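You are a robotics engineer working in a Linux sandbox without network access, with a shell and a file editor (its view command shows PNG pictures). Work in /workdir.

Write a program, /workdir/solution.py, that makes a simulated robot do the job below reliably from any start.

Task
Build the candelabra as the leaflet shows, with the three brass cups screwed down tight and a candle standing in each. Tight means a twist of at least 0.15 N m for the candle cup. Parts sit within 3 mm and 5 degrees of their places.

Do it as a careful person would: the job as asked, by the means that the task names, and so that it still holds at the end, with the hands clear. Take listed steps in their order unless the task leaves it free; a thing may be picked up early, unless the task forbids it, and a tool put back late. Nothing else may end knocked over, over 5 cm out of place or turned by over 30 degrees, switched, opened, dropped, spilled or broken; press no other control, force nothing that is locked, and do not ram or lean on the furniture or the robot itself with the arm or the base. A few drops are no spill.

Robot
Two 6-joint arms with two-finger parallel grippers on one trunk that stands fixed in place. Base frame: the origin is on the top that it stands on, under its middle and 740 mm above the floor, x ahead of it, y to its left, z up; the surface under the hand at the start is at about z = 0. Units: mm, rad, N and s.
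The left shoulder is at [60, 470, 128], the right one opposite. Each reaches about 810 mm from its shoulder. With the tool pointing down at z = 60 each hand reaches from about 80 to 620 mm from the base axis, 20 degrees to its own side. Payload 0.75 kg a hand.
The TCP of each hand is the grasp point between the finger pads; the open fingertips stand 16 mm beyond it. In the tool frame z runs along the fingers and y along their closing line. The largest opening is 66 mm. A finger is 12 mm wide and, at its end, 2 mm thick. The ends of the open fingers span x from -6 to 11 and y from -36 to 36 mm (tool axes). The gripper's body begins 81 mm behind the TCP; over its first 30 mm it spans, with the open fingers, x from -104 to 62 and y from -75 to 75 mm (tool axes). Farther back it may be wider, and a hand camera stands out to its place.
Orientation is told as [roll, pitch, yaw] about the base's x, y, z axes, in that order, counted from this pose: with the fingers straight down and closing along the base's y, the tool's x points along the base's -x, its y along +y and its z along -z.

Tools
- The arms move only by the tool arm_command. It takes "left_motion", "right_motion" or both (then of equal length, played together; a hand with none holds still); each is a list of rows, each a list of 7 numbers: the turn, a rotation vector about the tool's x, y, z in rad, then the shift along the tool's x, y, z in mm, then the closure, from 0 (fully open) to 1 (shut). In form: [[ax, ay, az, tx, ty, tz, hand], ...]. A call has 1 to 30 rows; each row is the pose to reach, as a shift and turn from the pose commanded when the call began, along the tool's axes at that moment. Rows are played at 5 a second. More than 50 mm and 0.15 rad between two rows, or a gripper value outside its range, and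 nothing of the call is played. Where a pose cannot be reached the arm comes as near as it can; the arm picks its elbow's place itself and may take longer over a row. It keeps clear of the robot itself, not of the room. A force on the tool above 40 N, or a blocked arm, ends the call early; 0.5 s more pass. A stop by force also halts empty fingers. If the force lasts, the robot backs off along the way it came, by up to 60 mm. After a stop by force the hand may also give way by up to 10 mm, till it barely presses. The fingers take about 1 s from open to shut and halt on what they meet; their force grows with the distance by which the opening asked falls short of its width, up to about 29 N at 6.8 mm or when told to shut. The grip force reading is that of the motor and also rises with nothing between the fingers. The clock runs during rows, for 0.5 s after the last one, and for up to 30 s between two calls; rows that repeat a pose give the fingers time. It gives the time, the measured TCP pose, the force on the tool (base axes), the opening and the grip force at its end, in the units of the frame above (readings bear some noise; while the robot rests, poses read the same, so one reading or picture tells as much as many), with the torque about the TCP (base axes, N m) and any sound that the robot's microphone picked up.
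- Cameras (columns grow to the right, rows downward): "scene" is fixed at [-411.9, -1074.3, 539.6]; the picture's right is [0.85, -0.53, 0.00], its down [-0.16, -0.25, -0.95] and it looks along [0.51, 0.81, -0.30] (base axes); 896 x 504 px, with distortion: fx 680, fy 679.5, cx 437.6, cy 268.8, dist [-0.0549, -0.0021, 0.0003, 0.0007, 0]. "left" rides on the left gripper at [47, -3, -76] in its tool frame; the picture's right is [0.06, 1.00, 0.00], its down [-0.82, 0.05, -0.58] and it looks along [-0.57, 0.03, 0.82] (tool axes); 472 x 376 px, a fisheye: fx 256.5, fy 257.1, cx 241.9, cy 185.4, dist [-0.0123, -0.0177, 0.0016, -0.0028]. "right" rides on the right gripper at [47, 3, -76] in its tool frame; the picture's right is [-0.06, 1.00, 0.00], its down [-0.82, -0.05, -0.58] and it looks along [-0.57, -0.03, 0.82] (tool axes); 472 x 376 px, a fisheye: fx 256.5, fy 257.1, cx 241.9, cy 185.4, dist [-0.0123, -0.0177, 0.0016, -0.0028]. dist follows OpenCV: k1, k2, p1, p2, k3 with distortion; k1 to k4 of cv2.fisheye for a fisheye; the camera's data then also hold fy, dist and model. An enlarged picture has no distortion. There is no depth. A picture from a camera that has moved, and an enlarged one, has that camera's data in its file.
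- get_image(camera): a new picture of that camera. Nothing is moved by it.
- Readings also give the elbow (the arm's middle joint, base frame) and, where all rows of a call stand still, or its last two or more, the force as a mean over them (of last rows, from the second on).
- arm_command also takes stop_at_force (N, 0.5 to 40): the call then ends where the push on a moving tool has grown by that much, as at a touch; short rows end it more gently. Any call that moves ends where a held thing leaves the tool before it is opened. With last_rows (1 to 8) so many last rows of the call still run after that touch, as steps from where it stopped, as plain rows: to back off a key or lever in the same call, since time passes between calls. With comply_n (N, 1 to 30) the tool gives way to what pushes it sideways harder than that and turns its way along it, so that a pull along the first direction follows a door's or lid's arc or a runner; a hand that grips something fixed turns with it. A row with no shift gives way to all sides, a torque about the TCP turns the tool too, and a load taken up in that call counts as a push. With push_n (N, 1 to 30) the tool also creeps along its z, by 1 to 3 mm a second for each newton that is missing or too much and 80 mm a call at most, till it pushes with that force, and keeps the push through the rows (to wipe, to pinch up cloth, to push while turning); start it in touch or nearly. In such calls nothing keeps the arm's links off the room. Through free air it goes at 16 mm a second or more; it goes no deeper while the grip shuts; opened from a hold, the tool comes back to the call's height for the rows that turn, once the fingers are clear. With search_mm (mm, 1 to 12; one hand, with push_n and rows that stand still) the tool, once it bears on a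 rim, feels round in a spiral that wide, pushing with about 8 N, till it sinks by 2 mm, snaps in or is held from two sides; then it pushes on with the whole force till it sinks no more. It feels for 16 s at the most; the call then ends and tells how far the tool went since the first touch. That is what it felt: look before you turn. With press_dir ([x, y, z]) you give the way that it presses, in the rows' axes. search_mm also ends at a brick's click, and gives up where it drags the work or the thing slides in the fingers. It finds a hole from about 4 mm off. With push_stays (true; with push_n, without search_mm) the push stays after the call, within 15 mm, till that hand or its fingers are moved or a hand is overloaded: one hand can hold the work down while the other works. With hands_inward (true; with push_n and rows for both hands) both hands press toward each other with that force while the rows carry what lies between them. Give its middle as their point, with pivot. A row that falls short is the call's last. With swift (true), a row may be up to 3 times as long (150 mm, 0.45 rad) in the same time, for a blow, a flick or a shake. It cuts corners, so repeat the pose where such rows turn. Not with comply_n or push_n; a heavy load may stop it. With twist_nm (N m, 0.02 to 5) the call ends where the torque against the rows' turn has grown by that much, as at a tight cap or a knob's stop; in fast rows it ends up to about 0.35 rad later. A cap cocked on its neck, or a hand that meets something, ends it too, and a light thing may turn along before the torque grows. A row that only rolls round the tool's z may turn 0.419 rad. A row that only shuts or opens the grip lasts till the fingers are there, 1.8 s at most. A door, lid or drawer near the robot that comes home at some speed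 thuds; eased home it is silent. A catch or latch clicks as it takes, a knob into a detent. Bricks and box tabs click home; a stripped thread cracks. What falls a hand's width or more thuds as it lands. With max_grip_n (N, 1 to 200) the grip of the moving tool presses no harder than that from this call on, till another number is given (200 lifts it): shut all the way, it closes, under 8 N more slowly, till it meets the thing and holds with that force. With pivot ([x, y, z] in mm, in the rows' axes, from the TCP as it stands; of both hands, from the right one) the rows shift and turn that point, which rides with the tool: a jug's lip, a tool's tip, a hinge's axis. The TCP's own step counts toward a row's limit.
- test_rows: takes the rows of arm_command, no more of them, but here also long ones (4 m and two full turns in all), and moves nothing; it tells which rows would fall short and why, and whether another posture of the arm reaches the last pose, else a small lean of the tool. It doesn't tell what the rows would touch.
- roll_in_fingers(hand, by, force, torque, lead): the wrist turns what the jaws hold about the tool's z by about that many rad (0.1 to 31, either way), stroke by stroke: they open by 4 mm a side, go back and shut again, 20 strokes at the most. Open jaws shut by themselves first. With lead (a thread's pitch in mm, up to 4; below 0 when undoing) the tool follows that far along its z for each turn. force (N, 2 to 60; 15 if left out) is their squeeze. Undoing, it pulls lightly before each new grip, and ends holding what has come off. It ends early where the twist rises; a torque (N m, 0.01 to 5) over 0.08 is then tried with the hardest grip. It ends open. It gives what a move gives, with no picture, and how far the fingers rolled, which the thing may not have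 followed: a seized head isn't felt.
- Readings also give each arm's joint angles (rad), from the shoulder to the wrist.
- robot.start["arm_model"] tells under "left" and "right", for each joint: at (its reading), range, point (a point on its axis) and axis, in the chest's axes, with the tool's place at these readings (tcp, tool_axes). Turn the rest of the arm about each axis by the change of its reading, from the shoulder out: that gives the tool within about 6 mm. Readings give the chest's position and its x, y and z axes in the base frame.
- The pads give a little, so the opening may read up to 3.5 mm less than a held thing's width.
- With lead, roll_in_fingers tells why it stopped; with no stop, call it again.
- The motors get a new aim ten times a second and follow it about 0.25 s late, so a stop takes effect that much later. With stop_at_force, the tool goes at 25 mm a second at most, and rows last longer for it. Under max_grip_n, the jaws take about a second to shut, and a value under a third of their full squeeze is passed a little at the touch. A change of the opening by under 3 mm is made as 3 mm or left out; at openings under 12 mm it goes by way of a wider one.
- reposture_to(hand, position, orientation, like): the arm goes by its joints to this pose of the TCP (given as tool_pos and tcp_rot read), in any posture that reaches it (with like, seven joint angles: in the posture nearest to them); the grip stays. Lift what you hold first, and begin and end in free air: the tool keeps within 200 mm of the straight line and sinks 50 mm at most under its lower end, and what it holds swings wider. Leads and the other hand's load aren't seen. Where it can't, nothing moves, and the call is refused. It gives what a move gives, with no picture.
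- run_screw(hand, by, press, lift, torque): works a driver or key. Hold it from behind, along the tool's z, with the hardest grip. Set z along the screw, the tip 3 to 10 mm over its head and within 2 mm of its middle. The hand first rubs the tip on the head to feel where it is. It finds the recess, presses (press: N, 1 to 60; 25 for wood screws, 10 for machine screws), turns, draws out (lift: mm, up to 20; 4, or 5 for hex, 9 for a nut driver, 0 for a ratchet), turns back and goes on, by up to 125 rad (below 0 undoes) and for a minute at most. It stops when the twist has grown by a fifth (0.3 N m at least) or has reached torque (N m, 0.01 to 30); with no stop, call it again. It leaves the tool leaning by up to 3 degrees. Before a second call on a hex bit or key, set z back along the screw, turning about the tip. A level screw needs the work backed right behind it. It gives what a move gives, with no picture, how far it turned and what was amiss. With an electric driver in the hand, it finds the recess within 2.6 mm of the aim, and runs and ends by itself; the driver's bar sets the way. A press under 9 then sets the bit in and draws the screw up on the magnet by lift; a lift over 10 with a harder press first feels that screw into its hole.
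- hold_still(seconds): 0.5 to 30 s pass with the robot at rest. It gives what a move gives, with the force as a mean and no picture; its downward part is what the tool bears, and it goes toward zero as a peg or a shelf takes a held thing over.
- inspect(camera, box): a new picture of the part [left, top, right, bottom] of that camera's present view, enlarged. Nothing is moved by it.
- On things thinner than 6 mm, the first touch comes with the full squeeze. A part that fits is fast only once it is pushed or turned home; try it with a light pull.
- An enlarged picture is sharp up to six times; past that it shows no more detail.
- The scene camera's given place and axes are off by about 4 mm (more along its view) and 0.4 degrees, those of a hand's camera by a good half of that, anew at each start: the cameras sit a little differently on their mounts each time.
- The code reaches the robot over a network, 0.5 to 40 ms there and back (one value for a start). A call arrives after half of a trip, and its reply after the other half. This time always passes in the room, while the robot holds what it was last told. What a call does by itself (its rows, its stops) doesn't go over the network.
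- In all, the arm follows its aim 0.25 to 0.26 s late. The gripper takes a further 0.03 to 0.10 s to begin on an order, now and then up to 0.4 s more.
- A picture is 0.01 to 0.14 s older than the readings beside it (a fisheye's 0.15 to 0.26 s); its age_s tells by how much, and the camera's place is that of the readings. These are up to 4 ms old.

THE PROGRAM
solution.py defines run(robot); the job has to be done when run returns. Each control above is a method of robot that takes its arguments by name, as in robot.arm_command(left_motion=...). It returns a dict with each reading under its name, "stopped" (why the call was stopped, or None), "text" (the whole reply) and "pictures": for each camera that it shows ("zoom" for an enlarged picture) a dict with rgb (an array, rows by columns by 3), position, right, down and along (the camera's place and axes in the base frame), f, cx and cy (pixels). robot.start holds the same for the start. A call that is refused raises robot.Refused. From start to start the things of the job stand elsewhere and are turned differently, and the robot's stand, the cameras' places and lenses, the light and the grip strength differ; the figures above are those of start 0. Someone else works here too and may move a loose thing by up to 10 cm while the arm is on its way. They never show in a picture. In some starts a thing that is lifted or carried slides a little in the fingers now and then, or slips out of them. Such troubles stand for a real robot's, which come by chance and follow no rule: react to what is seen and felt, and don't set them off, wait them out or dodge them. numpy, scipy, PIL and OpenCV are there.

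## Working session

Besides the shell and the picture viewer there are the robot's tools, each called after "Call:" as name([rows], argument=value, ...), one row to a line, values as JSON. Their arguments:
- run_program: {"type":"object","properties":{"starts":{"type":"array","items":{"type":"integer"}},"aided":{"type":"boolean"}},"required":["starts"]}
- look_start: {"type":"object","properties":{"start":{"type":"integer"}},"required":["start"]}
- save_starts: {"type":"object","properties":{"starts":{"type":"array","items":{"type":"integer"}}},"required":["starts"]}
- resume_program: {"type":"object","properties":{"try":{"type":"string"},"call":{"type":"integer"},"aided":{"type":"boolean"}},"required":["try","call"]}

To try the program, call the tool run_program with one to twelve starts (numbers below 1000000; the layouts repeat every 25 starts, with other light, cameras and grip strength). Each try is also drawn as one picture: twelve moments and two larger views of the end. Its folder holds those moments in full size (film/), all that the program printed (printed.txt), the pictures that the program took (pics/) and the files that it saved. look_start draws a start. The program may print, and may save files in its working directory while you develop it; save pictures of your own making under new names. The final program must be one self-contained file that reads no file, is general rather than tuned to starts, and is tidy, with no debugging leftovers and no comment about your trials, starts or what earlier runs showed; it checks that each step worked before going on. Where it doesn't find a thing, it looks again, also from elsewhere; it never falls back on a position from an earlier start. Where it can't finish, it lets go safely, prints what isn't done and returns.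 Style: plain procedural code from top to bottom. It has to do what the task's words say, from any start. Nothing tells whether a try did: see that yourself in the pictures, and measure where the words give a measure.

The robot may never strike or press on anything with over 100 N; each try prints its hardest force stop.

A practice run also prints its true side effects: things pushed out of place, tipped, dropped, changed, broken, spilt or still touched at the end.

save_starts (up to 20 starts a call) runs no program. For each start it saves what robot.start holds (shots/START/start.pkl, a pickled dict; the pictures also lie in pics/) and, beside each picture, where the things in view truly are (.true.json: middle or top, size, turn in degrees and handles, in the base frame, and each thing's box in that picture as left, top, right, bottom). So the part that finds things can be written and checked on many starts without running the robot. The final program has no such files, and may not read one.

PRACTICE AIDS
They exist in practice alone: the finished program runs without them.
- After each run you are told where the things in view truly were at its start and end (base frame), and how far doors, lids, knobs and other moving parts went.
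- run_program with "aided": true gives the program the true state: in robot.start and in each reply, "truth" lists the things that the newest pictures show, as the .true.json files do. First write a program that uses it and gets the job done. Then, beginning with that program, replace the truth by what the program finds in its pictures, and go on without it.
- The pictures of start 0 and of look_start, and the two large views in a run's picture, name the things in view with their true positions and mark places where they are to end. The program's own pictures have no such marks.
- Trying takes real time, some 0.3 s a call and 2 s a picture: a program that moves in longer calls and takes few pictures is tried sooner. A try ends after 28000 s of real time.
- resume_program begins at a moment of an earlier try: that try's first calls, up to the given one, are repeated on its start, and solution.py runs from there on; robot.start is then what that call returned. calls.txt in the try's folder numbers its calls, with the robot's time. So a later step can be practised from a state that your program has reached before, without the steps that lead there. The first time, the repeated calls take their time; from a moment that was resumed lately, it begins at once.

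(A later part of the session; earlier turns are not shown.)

```bash
cd /workdir; cat dev/p3.py dev/p4.py
```

```text
# ---------------------------------------------------------------- seeing

def pixels(picture, points):
    return points[..., :2] / np.maximum(points[..., 2:], 1.0) * picture['f'] + [picture['cx'] - 0.25, picture['cy'] - 0.25]


def prepare(hand, picture):
    """Adds to a picture its colours, the robot's own dark parts and a copy in which a change of material outweighs a shadow."""
    rgb = cv2.GaussianBlur(picture['rgb'].astype(np.float32), (0, 0), 0.8) * hand['tint'].astype(np.float32)
    lit = rgb[::4, ::4, 1]
    rgb *= 115 / np.clip(np.percentile(lit[lit >= min(55, lit.max())], 50), 80, 160)
    red, green, blue = np.moveaxis(rgb + 4, 2, 0)
    cold = blue / green
    dark = (red < 80) & (cold > 0.7) & (cold < 1.15) & (blue < 1.1 * red)
    dark = cv2.morphologyEx(dark.astype(np.uint8), cv2.MORPH_OPEN, np.ones((9, 9), np.uint8))
    picture['clear'] = cv2.dilate(dark, np.ones((7, 7), np.uint8)) == 0
    gleam = np.minimum((green - 140) / 25, (0.9 - cold) / 0.05)
    picture['colours'] = np.clip(np.dstack([np.maximum((0.64 - cold) / 0.07, gleam), (cold - 0.75) / 0.1, (cold - 0.95) / 0.1]), 0, 1)
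    picture['plain'] = rgb @ np.array([[0.3, 0.5, 0.1], [-0.8, 0, 1.45], [-0.8, 1.1, 0]], np.float32).T
    picture['fields'] = {}
    return picture


def take_picture(hand, points):
    """An enlarged picture of some points (in the camera's frame), or None where they are out of view."""
    lens = hand['lens']
    aside = np.linalg.norm(points[:, :2], axis=1, keepdims=True)
    at = unit(points[:, :2]) * np.arctan2(aside, points[:, 2:]) * lens['f'] + [lens['cx'], lens['cy']]
    size = np.array(lens['rgb'].shape[1::-1])
    low, high = np.clip(at.min(0), 0, size), np.clip(at.max(0), 0, size)
    if (high - low).min() < 15:
        return None
    time.sleep(max(0.0, state.pop('unsettled', 0.0)))
    picture = state['robot'].inspect(camera=hand['side'], box=[*map(float, low), *map(float, high)])['pictures']['zoom']
    axes = camera_axes(picture) @ hand['mount'][1].T
    q = solve(hand['side'], picture['position'] - axes @ hand['mount'][0], axes, hand['joints'])
    if q is not None and np.abs(q - hand['joints']).max() < 0.05:
        note_joints(hand, q)
    return prepare(hand, picture)


def field(picture, blur):
    """Edge directions and colours of a picture, blurred, with a rim of zeros."""
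    fields = picture['fields']
    if not fields:
        gx, gy = (cv2.Sobel(picture['plain'], -1, dx, 1 - dx) / 8 for dx in (1, 0))
        twice = (gx * gx - gy * gy).sum(2) + 2j * (gx * gy).sum(2)
        strength = np.sqrt(np.abs(twice)) + 1e-6
        twice /= strength ** 2
        clear = np.clip((strength - 1.5) / 6, 0, 1)
        china = gx[..., 1] + 1j * gy[..., 1]
        china *= np.clip((np.abs(china) - 5) / 10, 0, 1) / (np.abs(china) + 1e-6)
        waves = [clear * twice, clear * twice ** 2, china]
        layers = np.dstack([part(wave) for wave in waves for part in (np.real, np.imag)] + [picture['colours']])
        fields[0] = np.pad(layers * picture['clear'][..., None], ((1, 1), (1, 1), (0, 0))).astype(np.float32)
    if blur not in fields:
        fields[blur] = cv2.GaussianBlur(fields[0], (0, 0), blur)
        fields[blur][..., :6] *= max(1.0, blur / 1.5) ** 0.7
        fields[blur][[0, -1]] = fields[blur][:, [0, -1]] = 0
    return fields[blur]


def sample(picture, thing, place, axes, others=()):
    """The visible samples of a thing at a pose in the camera's frame: points, normals in the picture and kinds."""
    own = [(shape, place + axes @ offset, axes @ turned) for shape, offset, turned in PARTS[thing['kind']]]
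    rows = []
    for shape, origin, turned in own:
        found = outline(shape, -turned.T @ origin, max(0.7, 5 * np.linalg.norm(origin + turned @ shape['middle']) / picture['f']))
        found[:, :9] = (found[:, :9].reshape(-1, 3) @ turned.T).reshape(-1, 9)
        found[:, :3] += origin
        rows.append(found)
    rows = np.vstack(rows)
    rows = rows[((rows[:, :3] - place) @ axes[:, 2] > thing['sunk']) & (rows[:, 2] > 15)]
    for shape, origin, turned in [*others, *own]:
        rows = rows[~hidden(shape, (rows[:, :3] - origin) @ turned, -turned.T @ origin)]
    at = pixels(picture, rows[:, :3])
    normal = unit(pixels(picture, rows[:, :3] + 0.01 * unit(rows[:, 3:6])) - at)[:, ::-1] * [-1, 1]
    outward = pixels(picture, rows[:, :3] + 0.01 * rows[:, 6:9]) - at
    return rows[:, :3], normal * np.where((outward * normal).sum(1) < 0, -1, 1)[:, None], rows[:, 9].astype(int)


def in_view(picture, at, margin=4):
    inside = ((at >= margin) & (at < np.array(picture['clear'].shape[::-1]) - margin - 1)).all(-1)
    index = np.where(inside[..., None], at + 0.5, 0).astype(int)
    return inside & picture['clear'][index[..., 1], index[..., 0]], index


def search(picture, samples, cov, finest, count, budget=5000):
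    """The best shifts of some samples within three sigmas of cov, and their scores."""
    points, normal, kind = samples
    edges, colours = np.flatnonzero(kind > 0), np.flatnonzero(kind < 0)
    chosen = np.r_[edges[::len(edges) // 130 + 1], colours[::len(colours) // 30 + 1]]
    points, kind, wave = points[chosen], kind[chosen], normal[chosen] @ [1, 1j]
    waves = [0.7 * wave ** 2 * (kind == 1), 0.3 * wave ** 4 * (kind == 1), -wave * (kind == 2)]
    weights = np.c_[np.array([part(w) for w in waves for part in (np.real, np.imag)]).T / max(1, (kind > 0).sum()),
                    0.4 * (kind[:, None] == [-1, -2, -3]) / max(1, (kind < 0).sum())].astype(np.float32)
    middle = points.mean(0)
    scale = picture['f'] / middle[2]
    ray = unit(middle)
    extent = np.linalg.norm(np.cross(points - middle, ray), axis=1).mean()
    stretch = np.eye(3) + np.outer(ray, ray) * (np.linalg.norm(middle) / max(extent, 3.0) - 1)
    squeeze = np.linalg.inv(stretch)
    spreads, directions = np.linalg.eigh(squeeze @ cov @ squeeze.T)
    ranges, basis = 3 * np.sqrt(np.maximum(spreads, 1e-6)), stretch @ directions
    step = max(finest, 1.5 / scale)
    while np.prod(2 * np.round(ranges / step) + 1) > budget:
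        step *= 1.15

    def scores(shifts):
        layers = field(picture, 2 ** max(0, round(2 * np.log2(0.6 * step * scale)) / 2))
        index = np.clip(pixels(picture, points + (shifts @ basis.T)[..., None, :]) + 1.5, 0, np.array(layers.shape[1::-1]) - 1).astype(int)
        return np.einsum('...pk,pk->...', layers[index[..., 1], index[..., 0]], weights)

    grid = np.stack(np.meshgrid(*[np.arange(-n, n + 1) for n in np.round(ranges / step)]), -1).reshape(-1, 3) * step
    value, best = scores(grid), []
    while len(best) < 3 * count and value.max() > -9:
        best.append(grid[value.argmax()])
        value[np.abs(grid - best[-1]).max(1) < 1.5 * step] = -9
    best, around = np.array(best), np.stack(np.meshgrid(*[[-1, 0, 1]] * 3), -1).reshape(-1, 3)
    while step > 1.4 * max(finest, 1.2 / scale):
        step /= 1.6
        tries = np.clip(best[:, None] + around * step, -ranges - step, ranges + step)
        best = tries[np.arange(len(best)), scores(tries).argmax(1)]
    value, found = scores(best), []
    for k in np.argsort(-value):
        if all(np.abs(best[k] - best[j]).max() > step for j in found):
            found.append(k)
    return best[found[:count]] @ basis.T, value[found[:count]]


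def find_edges(picture, at, normal, kind, reach):
    """For each sample, how far along its normal the likeliest edge lies and how clear that edge is."""
    offsets = np.arange(-np.ceil(reach) - 2, np.ceil(reach) + 3)
    tangent = normal[:, ::-1] * [-1, 1]
    strips = [cv2.remap(picture['plain'], ((at + side * tangent)[:, None] + normal[:, None] * offsets[:, None]).astype(np.float32),
                        None, cv2.INTER_LINEAR, borderMode=cv2.BORDER_REPLICATE) for side in (-1.5, 0, 1.5)]
    mean = sum(strips) / 3
    across, along = (mean[:, :-2] - mean[:, 2:]) / 2, (strips[2] - strips[0])[:, 2:-2] / 3
    china = (kind == 2)[:, None]
    slope = np.where(china, np.maximum(across[..., 1] - 2, 0), np.linalg.norm(across, axis=2))
    askew = np.where(china, np.abs(along[..., 1]) / 2, np.linalg.norm(along, axis=2))
    middle = slope[:, 1:-1]
    peak = (middle >= slope[:, :-2]) & (middle > slope[:, 2:])
    offset = offsets[2:-2] + peak * 0.5 * (slope[:, :-2] - slope[:, 2:]) / np.minimum(slope[:, :-2] - 2 * middle + slope[:, 2:], -1e-6)
    clear = peak * np.clip((middle - 1) / 4, 0, 1) * np.clip(1.3 - 2 * askew / np.maximum(middle, 1e-3), 0, 1)
    best = (clear * (1 + 0.15 * np.log1p(middle)) * np.exp(-0.5 * (offset / (0.6 * reach)) ** 2)).argmax(1)
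    each = np.arange(len(at))
    return offset[each, best], clear[each, best]


def fit(picture, samples, centre, move, prior, reaches):
    """Refines the shift and turn (about centre) that lays samples on the picture's edges."""
    points, normal, kind = samples
    tolerance = max(1.0, 0.22 * picture['f'] / max(centre[2], 40))
    for reach in reaches:
        moved = (points - centre) @ turn(move[3:]).T + centre + move[:3]
        at = pixels(picture, moved)
        seen, index = in_view(picture, at)
        use = seen & (kind > 0)
        if use.sum() < 25:
            return None
        q, n = moved[use], normal[use]
        offset, clear = find_edges(picture, at[use], n, kind[use], reach * tolerance)
        slopes = picture['f'] / q[:, 2:] * np.c_[n, -(n * q[:, :2]).sum(1) / q[:, 2]]
        slopes = np.c_[slopes, np.cross(q - centre - move[:3], slopes)]
        step, sigma = np.zeros(6), 0.25 * reach * tolerance
        for _ in range(4):
            weight = clear / (1 + ((offset - slopes @ step) / sigma) ** 2) ** 2 / sigma ** 2 * min(0.15, 25 / use.sum())
            information, pull = slopes.T @ (slopes * weight[:, None]), slopes.T @ (weight * offset)
            step = np.linalg.solve(information + prior, pull - prior @ move)
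        move = np.r_[move[:3] + step[:3], turn_of(turn(step[3:]) @ turn(move[3:]))]
    hits = np.exp(-((offset - slopes @ step) / (1.1 * tolerance)) ** 4) * np.clip(clear * 4, 0, 1)
    tinted = seen & (kind < 0)
    colour = (picture['colours'][index[tinted, 1], index[tinted, 0], -kind[tinted] - 1].sum() + 2) / (tinted.sum() + 3)
    quality = hits.sum() / (use.sum() + 8) * min(1.0, 0.25 + colour * 1.4)
    return dict(move=move, information=information, pull=pull - information @ step, quality=quality,
                share=use.sum() / (kind > 0).sum(), surprise=move @ prior @ move, hits=hits, at=at[use])


def solids(frame, which):
    """The turned shapes of some things, as seen from a frame."""
    origin, view = pose_of(frame)
    found = []
    for thing in which:
        place, axes = pose_of(thing)
        found += [(shape, view.T @ (place + axes @ offset - origin), view.T @ axes @ turned) for shape, offset, turned in PARTS[thing['kind']]]
    return found


def middle_of(thing):
    return PARTS[thing['kind']][0][0]['middle']


def match(hand, picture, thing):
    """The best fit of a thing in a picture, near where it is believed to be."""
    point = middle_of(thing)
    centre, axes, slopes = relative(thing, hand['camera'], point)
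    cov = slopes @ state['cov'] @ slopes.T + np.diag([0.3] * 3 + [0.003] * 3) ** 2
    others = solids(hand['camera'], [other for other in things if other is not thing])
    samples = sample(picture, thing, centre - axes @ point, axes, others if np.trace(cov[:3, :3]) < 15 ** 2 else ())
    if (samples[2] > 0).sum() < 25:
        return None
    extent = np.sqrt(((samples[0] - centre) ** 2).sum(1).mean())
    wobble = 0.4 * extent * np.sqrt(np.linalg.eigvalsh(cov[3:, 3:])[-2:].mean())
    shifts = search(picture, samples, cov[:3, :3] + 0.5 * np.eye(3), wobble, 4)[0]
    prior, wide = np.linalg.inv(cov * 2), np.clip(3 * wobble * picture['f'] / max(centre[2], 40), 4, 14)
    moves = [np.r_[shift, cov[3:, :3] @ np.linalg.solve(cov[:3, :3], shift)] for shift in shifts]

    def best_of(fits):
        return max(filter(None, fits), key=lambda f: f['quality'] * min(1, 0.6 + f['share']) - 0.003 * f['surprise'], default=None)

    def resample(move):
        turned = turn(move[3:]) @ axes
        points, normal, kind = sample(picture, thing, centre + move[:3] - turned @ point, turned, others)
        return (points - centre - move[:3]) @ turn(move[3:]) + centre, normal, kind

    best = best_of([fit(picture, resample(move) if np.linalg.norm(move[:3]) > 5 else samples, centre, move, prior, (wide, 0.7 * wide, 4, 3, 2))
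                    for move in moves])
    if best is None:
        return None
    samples = resample(best['move'])
    depth = np.r_[unit(centre), 0, 0, 0] * 1.5 * centre[2] * np.linalg.norm(centre) / picture['f'] / extent
    best = best_of([fit(picture, samples, centre, best['move'] + k * depth, prior, (3, 2.5, 2, 2)) for k in (0, -1, 1, -2, 2)])
    if best is not None:
        best.update(place=centre + best['move'][:3], axes=turn(best['move'][3:]) @ axes)
    return best


def accept(hand, thing, found):
    """Takes a fit into the filter, with an allowance for the errors that all its edges share."""
    values, vectors = np.linalg.eigh(found['information'])
    values = np.maximum(values, 1e-9)
    weights = np.sqrt(values)[:, None] * vectors.T
    ray, far = unit(found['place']), np.linalg.norm(found['place'])
    shared = np.diag([0.05 + 0.0004 * far] * 3 + [0.002] * 3) ** 2
    shared[:3, :3] += np.outer(ray, ray) * (0.004 * far) ** 2
    whiten = np.linalg.inv(np.linalg.cholesky(np.eye(6) + weights @ shared @ weights.T))
    learn(thing, hand['camera'], middle_of(thing), found['place'], found['axes'], whiten @ weights,
          whiten @ (vectors.T @ found['pull'] / np.sqrt(values)))


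def picture_of(hand, thing):
    centre, axes, slopes = relative(thing, hand['camera'], middle_of(thing))
    margin = 5 + 3 * np.sqrt(np.linalg.eigvalsh((slopes @ state['cov'] @ slopes.T)[:3, :3]))[1]
    corners = np.r_[np.eye(3), -np.eye(3)]
    points = [origin + turned[:, 2] * z + corners * (r + margin) for shape, origin, turned in solids(hand['camera'], [thing])
              for r, *ends in shape['slabs'] for z in ends]
    return take_picture(hand, np.vstack(points)) if centre[2] > 20 else None


def see(hand, thing, least=0.55):
    """Looks at a thing and, where it is found as expected, learns from it."""
    picture = picture_of(hand, thing)
    found = picture and match(hand, picture, thing)
    good = bool(found) and found['quality'] > least and found['surprise'] < 25
    trace('see', hand, thing, picture, found, good)  #DEV
    if good:
        accept(hand, thing, found)
    return good


# ---------------------------------------------------------------- room to move

def disc(origin, axis, radius, low, high):
    return [*origin, *axis, radius, low, high]


def rod_between(start, end, radius):
    return disc(start, unit(end - start), radius, -radius / 2, np.linalg.norm(end - start) + radius / 2)


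def discs_of(frame, which):
    return [disc(origin, axes[:, 2], *slab) for shape, origin, axes in solids(frame, which) for slab in shape['slabs']]


def hand_balls(gap):
    """Balls (x, y, z, radius) that fill the gripper, in the tool's frame."""
    balls = [(54, 0, -86, 14), (0, 0, -125, 36), (0, 0, -165, 36), (0, 0, -200, 36)]
    balls += [(x, y, z, 24) for x, z in ((-55, -128), (-90, -120)) for y in (-14, 14)]
    balls += [(x, y, -92, 15) for x in (-16, 14) for y in range(-62, 63, 31)]
    for sign in (1, -1):
        for z in (15, 11, 6, 0, -7, -15, -25, -37, -52):
            radius, wide = 1 + (15 - z) * 0.19, 6 + (15 - z) * 0.33
            balls += [(x * (wide - radius), sign * (gap / 2 + radius), z, radius) for x in (-1, 0, 1)]
    return np.array(balls, float)


def carried(hand):
    return [thing for thing in things if thing['on'] is hand]


def load_balls(hand):
    """Balls that cover what the hand holds, in the tool's frame."""
    balls = []
    for shape, origin, axes in solids(hand, carried(hand)):
        for radius, low, high in shape['slabs']:
            size = min(radius, 5.0)
            for z in np.arange(low + min(size, (high - low) / 2), high, 12):
                for angle in np.arange(0, 6.2, np.pi / 4 if radius > 5 else 7):
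                    balls.append((*origin + axes @ [(radius - size) * np.cos(angle), (radius - size) * np.sin(angle), z], size))
    return np.array(balls).reshape(-1, 4)


def surroundings(hand, skip=()):
    """Everything that a hand must keep off, as discs."""
    discs = [disc(np.zeros(3), UP, 2000, -50, 0), disc(np.zeros(3), UP, 55, 0, 500), *state['fixtures']]
    discs += [disc(shoulder, UP, 80, -128, -35) for shoulder in SHOULDERS.values()]
    discs += discs_of(None, [thing for thing in things if thing['on'] is not hand and not any(thing is s for s in skip)])
    for other in hands.values():
        place, axes, points, _ = chain(other['side'], other['joints'])
        discs.append(disc(points[0], UP, 55, -40, 40))
        if other is not hand:
            discs += [rod_between(points[0], points[2], 55), rod_between(points[2], points[3], 40),
                      disc(place, axes[:, 2], 62, -78, 16), disc(place, axes[:, 2], 80, -235, -78),
                      disc(place - 75 * axes[:, 0], axes[:, 2], 45, -152, -98)]
    return np.array(discs)


def gaps(balls, discs):
    offset = balls[:, None, :3] - discs[:, :3]
    height = np.einsum('bdk,dk->bd', offset, discs[:, 3:6])
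    aside = np.sqrt(np.maximum(np.einsum('bdk,bdk->bd', offset, offset) - height ** 2, 0)) - discs[:, 6]
    above = np.maximum(discs[:, 7] - height, height - discs[:, 8])
    return (np.hypot(np.maximum(aside, 0), np.maximum(above, 0)) + np.minimum(np.maximum(aside, above), 0)).min(1) - balls[:, 3]


def clearance(hand, q, balls, discs):
    """The room left round a hand (with these balls) and its forearm, at joint readings q."""
    place, axes, points, _ = chain(hand['side'], true_joints(hand, q))
    placed = np.c_[balls[:, :3] @ axes.T + place + hand['error'][12:], balls[:, 3]]
    forearm = np.c_[np.linspace(points[2], points[3], 7), np.full(7, 34)]
    return min(gaps(np.r_[placed, forearm], discs).min(), gaps(placed, np.array([rod_between(points[0], points[2], 45)])).min())


def joints_for(hand, place, axes, near=None):
    """The joint readings at which the tool truly has this pose, or None."""
    error = true_joints(hand, 0)
    q = solve(hand['side'], place - hand['error'][12:], axes, np.array([0, 0, 0, 0, 1.5, 0]) if near is None else near + error)
    return None if q is None or (q - error < LOWEST).any() or (q - error > HIGHEST).any() else q - error


def strain(q):
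    """How awkward a posture is: stretched out, folded up, or with a straight or wound-up wrist."""
    if q is None:
        return np.inf
    return ((max(0, 1.0 - q[2]) * 3) ** 2 + (max(0, q[2] - 2.4) * 4) ** 2 + (max(0, 0.7 - q[4]) * 3) ** 2
            + (max(0, q[4] - 1.9) * 4) ** 2 + (q[3] / 1.2) ** 2 + (max(0, abs(q[5]) - 2) * 1.5) ** 2)


# ---------------------------------------------------------------- moving

FRICTION = np.array([6, 8, 8.5, 6, 6, 7]) * 1e-3
DEAD_BAND = np.array([1.2, 1.2, 1.5, 2, 2, 4]) * 1e-3


class Stuck(Exception):
    """A step can't be finished."""


def take_reply(reply):
    for side, hand in hands.items():
        q = read_joints(reply, side)
        finer = solve(side, *read_pose(reply, side), q)
        note_joints(hand, q if finer is None or np.abs(finer - q).max() > 0.004 else finer)
        hand.update(reply=reply, gap=reply[side + '_finger_gap'])
    state['unsettled'] = 0.45


def reset_aim(hand):
    hand['aim'] = read_pose(hand['reply'], hand['side'])


def send(hand, poses, **options):
    """Plays commanded poses, and tells whether all were played."""
    for first in range(0, len(poses), 20):
        place, axes = hand['aim']
        part = poses[first:first + 20]
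        rows = [[*map(float, turn_of(axes.T @ a)), *map(float, axes.T @ (p - place)), float(hand['closure'])] for p, a in part]
        reply = state['robot'].arm_command(**{hand['side'] + '_motion': rows}, **options)
        take_reply(reply)
        hand['aim'] = part[-1]
        trace('sent', hand, reply)  #DEV
        if reply['stopped'] or not reply['text'].startswith('t:'):
            reset_aim(hand)
            return False
    return True


def follow(hand, path, pace, touching=False, **options):
    """Moves through joint readings at pace mm a row, leading each joint by its friction and sag."""
    side = hand['side']
    start = solve(side, *hand['aim'], hand['joints'])
    commands, last, way = [hand['joints'] if start is None else start], hand['joints'], np.zeros(6)
    for q in path:
        moves = np.abs(q - last) > DEAD_BAND
        way, last = np.where(moves, np.sign(q - last), way), np.where(moves, q, last)
        commands.append(last + hand['bias'] + FRICTION * way)
    fine = np.vstack([np.linspace(a, b, 1 + int(np.abs(b - a).max() / 0.03), endpoint=False) for a, b in zip(commands, commands[1:])] + commands[-1:])
    poses = [chain(side, q)[:2] for q in fine]
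    way_along = np.cumsum([0] + [max(np.linalg.norm(b[0] - a[0]), 330 * np.linalg.norm(turn_of(a[1].T @ b[1])), 1e-6) for a, b in zip(poses, poses[1:])])
    stops = [0.0]
    while stops[-1] < way_along[-1]:
        stops.append(stops[-1] + min(pace, 6 + stops[-1], max(min(pace, 4), 0.55 * (way_along[-1] - stops[-1]))))
    done = send(hand, [chain(side, [np.interp(s, way_along, column) for column in fine.T])[:2] for s in stops[1:]], **options)
    if done and not touching:
        seen = commands[-1] - hand['joints'] - FRICTION * way
        hand['bias'] = np.where(way != 0, np.clip(seen, -0.045, 0.045), hand['bias'])
    trace('follow', hand, path[-1], commands[-1], way, touching)  #DEV
    return done


def straight(hand, start, end, near):
    """Joint readings along a straight line between two tool poses, or None."""
    swing = turn_of(end[1] @ start[1].T)
    count = 1 + int(max(np.linalg.norm(end[0] - start[0]) / 8, np.linalg.norm(swing) / 0.05))
    path = [near]
    for part in np.arange(1, count + 1) / count:
        path.append(joints_for(hand, start[0] + (end[0] - start[0]) * part, turn(swing * part) @ start[1], path[-1]))
        if path[-1] is None or np.abs(path[-1] - path[-2]).max() > 0.5:
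            return None
    return path[1:]


def glide(hand, place, axes, pace=15, **options):
    path = straight(hand, pose_of(hand), (place, axes), hand['joints'])
    if path is None:
        raise Stuck('a pose is out of reach')
    return follow(hand, path, pace, **options)


def rise(hand, height, pace=20, **options):
    """Goes straight up, as far as the arm reaches."""
    place, axes = pose_of(hand)
    for part in (1, 0.75, 0.5, 0.25):
        path = straight(hand, (place, axes), (place + UP * height * part, axes), hand['joints'])
        if path is not None and path[-1][2] > 0.4:
            return follow(hand, path, pace, **options)
    return False


def travel(hand, goal):
    """Goes to joint readings by a way that keeps clear of everything."""
    balls, discs, start = np.r_[hand_balls(hand['gap']), load_balls(hand)], surroundings(hand), hand['joints']
    ends = [(chain(hand['side'], q)[0], clearance(hand, q, balls, discs)) for q in (start, goal)]

    def length(a, b):
        return np.linalg.norm((b - a) * [500, 450, 350, 200, 200, 100])

    def free(a, b):
        for part in sorted(np.linspace(0, 1, 3 + int(length(a, b) / 18))[1:], key=lambda p: abs(p - 0.5)):
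            q = a + (b - a) * part
            place = chain(hand['side'], q)[0]
            if clearance(hand, q, balls, discs) < min(28, *[room - 2 + 0.12 * np.linalg.norm(place - end) for end, room in ends]):
                return False
        return True

    def raised(q, height):
        place, axes = chain(hand['side'], true_joints(hand, q))[:2]
        higher = joints_for(hand, place + hand['error'][12:] + UP * height, axes, q)
        return q if higher is None else higher

    random = np.random.default_rng(0)
    ways = [[]] + [[raised(start, a), raised(goal, b)] for a in (0, 40, 90, 150, 220) for b in (0, 40, 90, 150, 220)]
    for _ in range(150):
        middle = start + (goal - start) * random.random() + random.normal(size=6) * [0.2, 0.35, 0.3, 0.2, 0.3, 0.2] - [0, 0.2, 0, 0, 0, 0]
        ways.append([raised(start, random.choice([0, 40, 100])), np.clip(middle, LOWEST, HIGHEST), raised(goal, random.choice([0, 40, 100]))])
    for way in sorted(ways, key=lambda w: sum(map(length, [start] + w, w + [goal]))):
        if all(map(free, [start] + way, way + [goal])):
            return follow(hand, way + [goal], 40)
    raise Stuck('no free way')


def set_fingers(hand, gap, **options):
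    hand['closure'] = float(np.clip(1 - gap / 66, 0, 1))
    send(hand, [hand['aim']] * 2, **options)


def leaning(heading, tilt, roll=0.0):
    """Tool axes that point down, leaned by tilt toward a heading."""
    return about_z(heading) @ about_y(-tilt) @ DOWN @ about_z(roll)


def go_and_view(hand, point, distance, floor=0, wish=(0.0, 0.0, 0.0)):
    """Brings the hand's camera to where it sees a point, with the tool above a floor and near a wished heading, tilt and roll."""
    balls, discs = np.r_[hand_balls(hand['gap']), load_balls(hand)], surroundings(hand)
    sight = hand['camera']['axes'] @ [0, -0.34, 0.94]
    outward = np.arctan2(*(point - SHOULDERS[hand['side']])[1::-1])
    options = []
    for aside in np.arange(-1.8, 1.9, 0.3):
        for tilt in np.arange(-0.45, 1.25, 0.15):
            for far in (1, 1.25, 1.5):
                axes = leaning(outward + aside, tilt, wish[2])
                place = point - axes @ (sight * distance * far + hand['camera']['place'])
                q = joints_for(hand, place, axes)
                if q is not None and place[2] > floor:
                    options.append((strain(q) + 1.5 * (aside - wish[0]) ** 2 + 3 * (tilt - wish[1]) ** 2 + 4 * (far - 1), q))
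    for _, q in sorted(options, key=lambda option: option[0])[:150]:
        if clearance(hand, q, balls, discs) > 30:
            return travel(hand, q)
    return False


def park(hand):
    side = 1 if hand['side'] == 'left' else -1
    travel(hand, joints_for(hand, np.array([270, 400.0 * side, 330]), leaning(-0.3 * side, 0.2)))
```

```bash
cd /workdir; cat dev/p5.py dev/p6.py dev/dbg.py dev/x1.py
```

```text
# ---------------------------------------------------------------- finding things

# How high a kind's underside may lie while it waits, and what it rests on (radius, top over that underside).
RESTS = {'foot': (0, []), 'stem': (12, [(90, 0)]), 'collar': (12, [(90, 0)]), 'arm': (40, [(10, 0), (120, -28)]),
         'pan': (12, [(70, 0)]), 'cup': (12, [(70, 0)]), 'candle': (8, [(36, 22)])}


def overlaps(thing):
    """Whether a thing's believed place is taken by another thing."""
    discs = discs_of(None, [other for other in things if other is not thing])
    place, axes = pose_of(thing)
    return bool(discs) and gaps(np.array([[*place + axes @ middle_of(thing), 9]]), np.array(discs))[0] < 0


def candidates(hand, picture, thing, around, reach):
    """Where in a picture a thing may stand, within reach of a point: (score, place, axes), best first."""
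    origin, view = pose_of(hand['camera'])
    tile = min(reach, 70)
    spread = view.T @ np.diag([tile / 3, tile / 3, 7]) ** 2 @ view
    found = []
    for dx in np.arange(tile - reach, reach, 2 * tile):
        for dy in np.arange(tile - reach, reach, 2 * tile):
            for yaw in np.arange(0, np.pi, np.pi / 14) if thing['kind'] == 'arm' else [0]:
                place, axes = np.array([around[0] + dx, around[1] + dy, RESTS[thing['kind']][0]]), about_z(yaw)
                samples = sample(picture, thing, view.T @ (place - origin), view.T @ axes)
                if len(samples[0]) > 25:
                    shifts, scores = search(picture, samples, spread, 3.0 if thing['kind'] in ('arm', 'foot') else 1.0, 3, 1500 if thing['kind'] == 'arm' else 6000)
                    found += [(score, place + view @ shift, axes) for shift, score in zip(shifts, scores)]
    return sorted(found, key=lambda option: -option[0])


def spot(hand, thing, options):
    """Checks likely places of a thing in enlarged pictures, and keeps the first that holds."""
    origin, view = pose_of(hand['camera'])
    tried = []
    while options and options[0][0] > 0.2 and len(tried) < 5:
        score, place, axes = options.pop(0)
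        settle(thing, None, place, axes, [1e-3] * 3 + [0.003, 0.003, 0.12])
        if overlaps(thing) or any(np.linalg.norm((place - other)[:2]) < 8 for other in tried):
            continue
        tried.append(place)
        sideways = view @ np.diag([3, 3, 8]) ** 2 @ view.T
        known = state['cov'].copy()
        move = np.eye(len(known))
        move[thing['at'].start:thing['at'].start + 3] = np.linalg.solve(lever(place, np.eye(3)), slopes_of(hand['camera']))[:3]
        state['cov'] = move @ known @ move.T
        state['cov'][thing['at'], thing['at']][:3, :3] += sideways
        trace('note', f'try {thing["kind"]} {score:.2f} at {place.round()}')  #DEV
        if see(hand, thing) or see(hand, thing):
            height = np.eye(1, 6, 2) / (0.3 if thing['kind'] == 'foot' else 12)
            learn(thing, None, np.zeros(3), thing['place'] * [1, 1, 0] + UP * RESTS[thing['kind']][0], thing['axes'], height)
            return True
    return False


def wide_picture(hand):
    return take_picture(hand, np.array([[-1.0, 0, 1], [1, 0, 1], [0, -0.9, 1], [0, 0.45, 1]]))


def survey(hand, wanted, stations):
    """Looks from one station after another until all wanted kinds are found."""
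    wanted = list(wanted)
    for station in stations:
        if not wanted:
            break
        if not go_and_view(hand, np.array([*station, 0.0]), 370, 290, (0.5 * np.sign(station[1]), -0.2, 0)):
            continue
        picture = wide_picture(hand)
        for thing in things:
            if np.linalg.norm(pose_of(thing)[0][:2] - station) < 160:
                see(hand, thing)
        for kind in dict.fromkeys(wanted):
            options = None
            while kind in wanted:
                thing = state.pop('spare', None) or new_thing(kind)
                thing.update(kind=kind, sunk=30 if kind == 'candle' else -99)
                options = candidates(hand, picture, thing, station, 140) if options is None else options
                if not spot(hand, thing, options):
                    state['spare'] = thing
                    break
                things.append(thing)
                wanted.remove(kind)
    return wanted


def near(point, reach):
    return [thing for thing in things if thing['on'] is None and np.linalg.norm((pose_of(thing)[0] - point)[:2]) < reach]


def calibrate(hand, point, floor, wishes):
    """Looks at the things round a point from several postures, which shows how the arm differs from its readings."""
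    for wish in wishes:
        if go_and_view(hand, point, 250, floor, wish):
            for thing in near(point, 140):
                see(hand, thing)


def note_rests():
    """Adds what the waiting things stand on to the obstacles."""
    for thing in things:
        state['fixtures'] += [disc(pose_of(thing)[0], UP, radius, -60, top) for radius, top in RESTS[thing['kind']][1]]


# ---------------------------------------------------------------- taking and placing

# For each kind: its width, how high on it the pads bear, how far beyond the TCP on the fingers, and the tool's tilts.
GRIPS = {'foot': (8, 135, 5, (0, 0.2, 0.4, 0.6)), 'stem': (52, 36, 3, (0.45, 0.6, 0.75)), 'collar': (28, 8.5, 11.5, (0.3, 0.45, 0.6)),
         'arm': (26, 19, 5, (0.3, 0.45, 0.6)), 'pan': (52, 10, 11, (0,)), 'cup': (29, 24, 6, (0,)), 'candle': (21, 72, 3, (0.7, 0.85, 1.0))}
SPINS = [about_z(angle) for angle in np.arange(0, 2 * np.pi, np.pi / 16)]


def tool_for(hold, place, axes):
    """The tool pose that brings a thing with this hold (its pose in the tool's frame) to a place and axes."""
    tool = axes @ hold[1].T
    return place - tool @ hold[0], tool


def hold_of(thing):
    return thing['place'], thing['axes']


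def open_gap(thing):
    return min(66, GRIPS[thing['kind']][0] + 16)


def best_placing(hand, thing, hold, places, spins):
    """The cost and the thing's axes with which the hand best serves all these places."""
    balls, discs = hand_balls(open_gap(thing)), surroundings(hand, [thing])
    options = []
    for axes in spins:
        postures = [joints_for(hand, *tool_for(hold, place, axes)) for place in places]
        options.append((max(map(strain, postures)), axes, postures))
    best = np.inf, None
    for cost, axes, postures in sorted(options, key=lambda option: option[0]):
        if cost >= best[0]:
            break
        room = min(clearance(hand, q, balls, discs) for q in postures)
        if room > 0.5 and cost + 6 / (room + 1) < best[0]:
            best = cost + 6 / (room + 1), axes
    return best


def plan_grip(hand, thing, places, spins, avoid=()):
    """The hold with which the hand can both take a thing and bring it to the places."""
    _, height, depth, tilts = GRIPS[thing['kind']]
    place, axes = pose_of(thing)
    balls, discs = hand_balls(open_gap(thing)), surroundings(hand)
    above_tips = balls[balls[:, 2] < -5]
    best = np.inf, None
    for tilt in tilts:
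        placing = None
        for heading in np.arange(0, 2 * np.pi, np.pi / 12):
            grip = leaning(heading, tilt).T
            hold = UP * depth - grip @ UP * height, grip
            tcp, tool = tool_for(hold, place, axes)
            postures = [joints_for(hand, tcp - tool[:, 2] * back, tool) for back in (0, 25, 60)]
            cost = max(map(strain, postures)) + sum(4 * (tool[:, 1] @ other) ** 8 for other in avoid)
            if cost >= best[0] or min(clearance(hand, q, balls, discs) for q in postures) < -1.5:
                continue
            room = min(clearance(hand, q, above_tips, discs) for q in postures)
            if placing is None or thing['kind'] == 'arm':
                placing = best_placing(hand, thing, hold, places, spins)[0]
            if room > 2 and cost + 15 / room + placing < best[0]:
                best = cost + 15 / room + placing, hold
    trace('note', f'grip {thing["kind"]} cost {best[0]:.1f}', best[1] and np.degrees(np.arccos(-best[1][1][2, 2])))  #DEV
    return best[1]


def home_in(hand, goal, tolerance, tries=5):
    """Glides to a tool pose (given by a function, as the belief may change) till it is within a tolerance."""
    for _ in range(tries):
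        glide(hand, *goal())
        (place, axes), (wanted, wanted_axes) = pose_of(hand), goal()
        trace('note', '   home', place - wanted, np.degrees(turn_of(axes @ wanted_axes.T)))  #DEV
        if np.linalg.norm((place - wanted) * [1, 1, 0.6]) < tolerance:
            return True
    return False


def take(hand, thing, places, spins):
    """Takes a thing and lifts it clear of its rest."""
    width = GRIPS[thing['kind']][0]
    hold = plan_grip(hand, thing, places, spins)
    if hold is None:
        raise Stuck('no grip')

    def goal(back):
        tcp, tool = tool_for(hold, *pose_of(thing))
        return tcp - tool[:, 2] * back, tool

    set_fingers(hand, open_gap(thing))
    travel(hand, joints_for(hand, *goal(60)))
    if not see(hand, thing):
        raise Stuck('not seen')
    home_in(hand, lambda: goal(28), 2, 2)
    if not see(hand, thing):
        raise Stuck('not seen')
    home_in(hand, lambda: goal(0), 1.2, 3)
    see(hand, thing)
    home_in(hand, lambda: goal(0), 1.2, 3)
    set_fingers(hand, 0)
    trace('note', 'gap', hand['gap'], hand['reply'][hand['side'] + '_grip_force'])  #DEV
    hand_over(thing, hand)
    loosen(thing, [0.7, 1.5, 0.7, 0.012, 0.012, 0.012])
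    see(hand, thing)
    trace('note', 'hold', thing['place'] - hold[0], np.degrees(turn_of(thing['axes'] @ hold[1].T)))  #DEV
    rise(hand, 30, 8)
    loosen(thing, [0.7, 0.3, 1.0, 0.01, 0.03, 0.01])
    thing['sunk'] = -99
    see(hand, thing)
    trace('note', 'hold', thing['place'] - hold[0], np.degrees(turn_of(thing['axes'] @ hold[1].T)))  #DEV


def let_go(hand, thing, on):
    hand_over(thing, on)
    set_fingers(hand, open_gap(thing) - 4)
    place, axes = pose_of(hand)
    glide(hand, place - axes[:, 2] * 45, axes)


def bring_foot(hand, foot, spot):
    """Carries the foot by its rod, just clear of the table, to where both hands reach it."""
    take(hand, foot, [spot, spot + UP * 20], SPINS)
    axes = best_placing(hand, foot, hold_of(foot), [spot, spot + UP * 20], SPINS)[1]
    glide(hand, *tool_for(hold_of(foot), spot + UP * 15, axes), 25)
    home_in(hand, lambda: tool_for(hold_of(foot), spot + UP * 6, axes), 2, 2)
    glide(hand, *tool_for(hold_of(foot), spot - UP * 2, axes), 4, touching=True)
    let_go(hand, foot, None)
    settle(foot, None, foot['place'] * [1, 1, 0], axes, [4, 4, 0.2, 0.002, 0.002, 0.01])
    see(hand, foot)


def stack():
    """The things that make up the candelabra so far, from the foot up."""
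    def root(thing):
        return thing if thing['on'] is None or 'joints' in thing['on'] else root(thing['on'])
    return [thing for thing in state['built'] if root(thing)['kind'] == 'foot']


def lower_onto(hand, thing, host, seat, tip, spins):
    """Brings the held thing over a seat of the host and lowers it over the tip that stands this high above the seat."""
    def point(height):
        place, axes = pose_of(host)
        return place + axes @ (seat + UP * height)

    axes = best_placing(hand, thing, hold_of(thing), [point(0), point(tip + 30)], spins)[1]
    if axes is None:
        raise Stuck('no way to place it')

    def goal(height):
        return tool_for(hold_of(thing), point(height), axes)

    def offset():
        place, turned, slopes = relative(thing, host)
        trace('note', '  offset', place - seat, np.degrees(turned[:2, 2]), 'sd', np.sqrt(np.diag(slopes @ state['cov'] @ slopes.T))[:3], hand['reply'][hand['side'] + '_ft_force'])  #DEV
        return place - seat

    def look():
        for other in stack():
            see(hand, other)
        see(hand, thing)

    travel(hand, joints_for(hand, *goal(tip + 30)))
    loosen(thing, [0.5, 0.2, 0.5, 0.005, 0.02, 0.005])
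    look()
    for attempt in range(4):
        glide(hand, *goal(tip + 12))
        look()
        for _ in range(5):
            glide(hand, *goal(tip + 4))
            if np.linalg.norm(offset()[:2]) < 0.9:
                break
        look()
        offset()
        entered = max(0, tip - 9)
        glide(hand, *goal(entered), 4, touching=True)
        offset()
        loosen(thing, [1, 0.3, 1, 0.01, 0.04, 0.01])
        look()
        if offset()[2] < tip - 4:
            break
    else:
        raise Stuck('it does not go on')
    for height in np.linspace(entered, 4, 2 + int(entered / 40))[1:] if entered > 8 else ():
        glide(hand, *goal(height), 8)
        offset()
    glide(hand, *goal(-1.5), 4, touching=True)
    offset()
    return axes


def fit_part(hand, thing, host, seat, tip, spins):
    place, axes = pose_of(host)
    take(hand, thing, [place + axes @ (seat + UP * height) for height in (0, tip + 30)], spins)
    axes = lower_onto(hand, thing, host, seat, tip, spins)
    let_go(hand, thing, host)
    settle(thing, host, seat, pose_of(host)[1].T @ axes, [0.6, 0.6, 1.5, 0.008, 0.008, 0.1])
    loosen(state['built'][0], [1.5, 1.5, 0, 0, 0, 0.01])
    state['built'].append(thing)
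    for other in stack():
        see(hand, other)
    trace('note', 'placed', thing['kind'], thing['place'] - seat, np.degrees(thing['axes'][:2, 2]))  #DEV


# ---------------------------------------------------------------- DEV
import pickle
np.set_printoptions(precision=1, suppress=True, linewidth=200)
LOG = open('log.txt', 'w', buffering=1)


def log(*a):
    print(*a, file=LOG)


DEV = dict(n=0, follow=[], views=[], pics=True, truth=None, t=0)
NAMES = {'candelabra foot': ('foot', 83), 'china stem': ('stem', 37.5), 'brass collar': ('collar', 7), 'brass arm': ('arm', 2), 'drip pan': ('pan', 6.5), 'candle cup': ('cup', 18), 'dinner candle': ('candle', 70)}


def truth_of(thing):
    place, axes = pose_of(thing)
    best = None
    for t in DEV['truth'] or []:
        if NAMES.get(t['name'], (0,))[0] == thing['kind']:
            d = place + axes[:, 2] * NAMES[t['name']][1] - t['centre']
            if best is None or np.linalg.norm(d) < np.linalg.norm(best[0]):
                best = d, t
    return '' if best is None else f" err{best[0]} true{best[1]['centre']} tilt{best[1].get('tilt')} yaw{best[1].get('yaw')}"


def trace(what, *a):
    if what == 'note':
        log(f"[{DEV['t']:.0f}]", *a)
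    if what == 'sent':
        hand, reply = a
        DEV['t'] = reply['t']
        if reply['stopped'] or not reply['text'].startswith('t:'):
            log(f"[{DEV['t']:.0f}] !!", reply['stopped'], '|', reply['text'].split('\nt:')[0][:500])
    if what == 'follow':
        hand, goal, cmd, way, touching = a
        DEV['follow'].append((hand['side'], DEV['t'], goal, cmd, way, hand['joints'].copy(), touching, len(carried(hand))))
    if what == 'see':
        hand, thing, picture, found, good = a
        DEV['n'] += 1
        place, axes = pose_of(thing)
        s = f"[{DEV['t']:.0f}]  see#{DEV['n']} {hand['side'][0]} {thing['kind']} {'ok' if good else 'NO'}"
        if found:
            s += f" q{found['quality']:.2f} s{found['surprise']:.0f} sh{found['share']:.1f} mv{found['move'][:3]}{np.degrees(found['move'][3:])} d{np.linalg.norm(found['place']):.0f}"
        log(s + truth_of(thing))
        if picture and DEV['pics']:
            im = picture['rgb'].copy()
            im[~picture['clear']] = im[~picture['clear']] // 2 + np.uint8([0, 0, 40])
            for u, h in zip(found['at'], found['hits']) if found else ():
                cv2.circle(im, tuple(np.int32(u * 16)), 14, (0, 255, 0) if h > .5 else (255, 0, 0), -1, cv2.LINE_AA, 4)
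            cv2.imwrite(f"v{DEV['n']:03d}.jpg", im[::-1, ::-1, ::-1])
            if found:
                DEV['views'].append(dict(n=DEV['n'], kind=thing['kind'], side=hand['side'], held=thing['on'] is hand, good=good, tint=hand['tint'], sunk=thing['sunk'],
                                         pic=dict(f=picture['f'], cx=picture['cx'], cy=picture['cy'], png=cv2.imencode('.png', picture['rgb'])[1]),
                                         place=found['place'] - found['axes'] @ middle_of(thing), axes=found['axes'], quality=found['quality'],
                                         others=[(o['kind'], *relative(o, hand['camera'])[:2]) for o in things if o is not thing]))


class Spy:
    def __init__(self, robot):
        self.robot, self.start, self.Refused = robot, robot.start, robot.Refused
        DEV['truth'] = robot.start.get('truth')

    def __getattr__(self, name):
        def call(**k):
            r = getattr(self.robot, name)(**k)
            if r.get('truth'):
                DEV['truth'] = r['truth']
            return r
        return call


def dev_save():
    pickle.dump(dict(follow=DEV['follow'], views=DEV['views']), open('dev.pkl', 'wb'))
    for side, hand in hands.items():
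        log(side, 'offsets', hand['error'][:6] * 1e3, hand['error'][12:], 'cam', hand['camera']['place'] - hand['mount'][0], 'bias', hand['bias'] * 1e3)
    for thing in things:
        place, axes = pose_of(thing)
        log(thing['kind'], place, np.degrees(axes[:2, 2]))


def of_kind(kind):
    return [thing for thing in things if thing['kind'] == kind]


def run(robot):
    begin(Spy(robot))
    try:
        left, right = hands['left'], hands['right']
        for hand in (left, right):
            rise(hand, 320 - pose_of(hand)[0][2])
        park(right)
        print('missing', survey(left, ['foot'], [(260, 120), (330, 60), (180, 120), (260, 220)]))
        foot = things[0]
        state['built'] = [foot]
        print('missing', survey(left, ['pan'] * 3 + ['cup'] * 3, [(260, 360), (300, 430), (200, 330), (200, 460)]))
        calibrate(left, np.mean([pose_of(t)[0] for t in things[1:]], 0), 285, [(0, 0, 1.4), (0, 0, -1.4)])
        calibrate(left, pose_of(foot)[0] + UP * 60, 230, [(0.6, 0.5, 0), (-0.6, 0.5, 0), (0, 0, 1.4)])
        spot = np.array([262.0, 45, 0])
        bring_foot(left, foot, spot)
        park(left)
        print('missing', survey(right, ['stem', 'arm', 'collar'] + ['candle'] * 3, [(260, -290), (370, -310), (200, -350), (300, -180)]))
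        stem, collar, arm = (of_kind(k)[0] for k in ('stem', 'collar', 'arm'))
        calibrate(right, pose_of(arm)[0], 200, [(0, 0, 1.4), (0, 0, -1.4), (0.8, 0.6, 0)])
        calibrate(right, pose_of(foot)[0] + UP * 60, 200, [(0.6, 0.6, 0), (-0.6, 0.6, 0)])
        note_rests()
        fit_part(right, stem, foot, UP * 34, 132, SPINS)
        fit_part(right, collar, foot, UP * 109, 57, SPINS)
        fit_part(right, arm, foot, UP * 123, 43, [about_z(0.44), about_z(0.44 + np.pi)])
        park(right)
    finally:
        dev_save()
```

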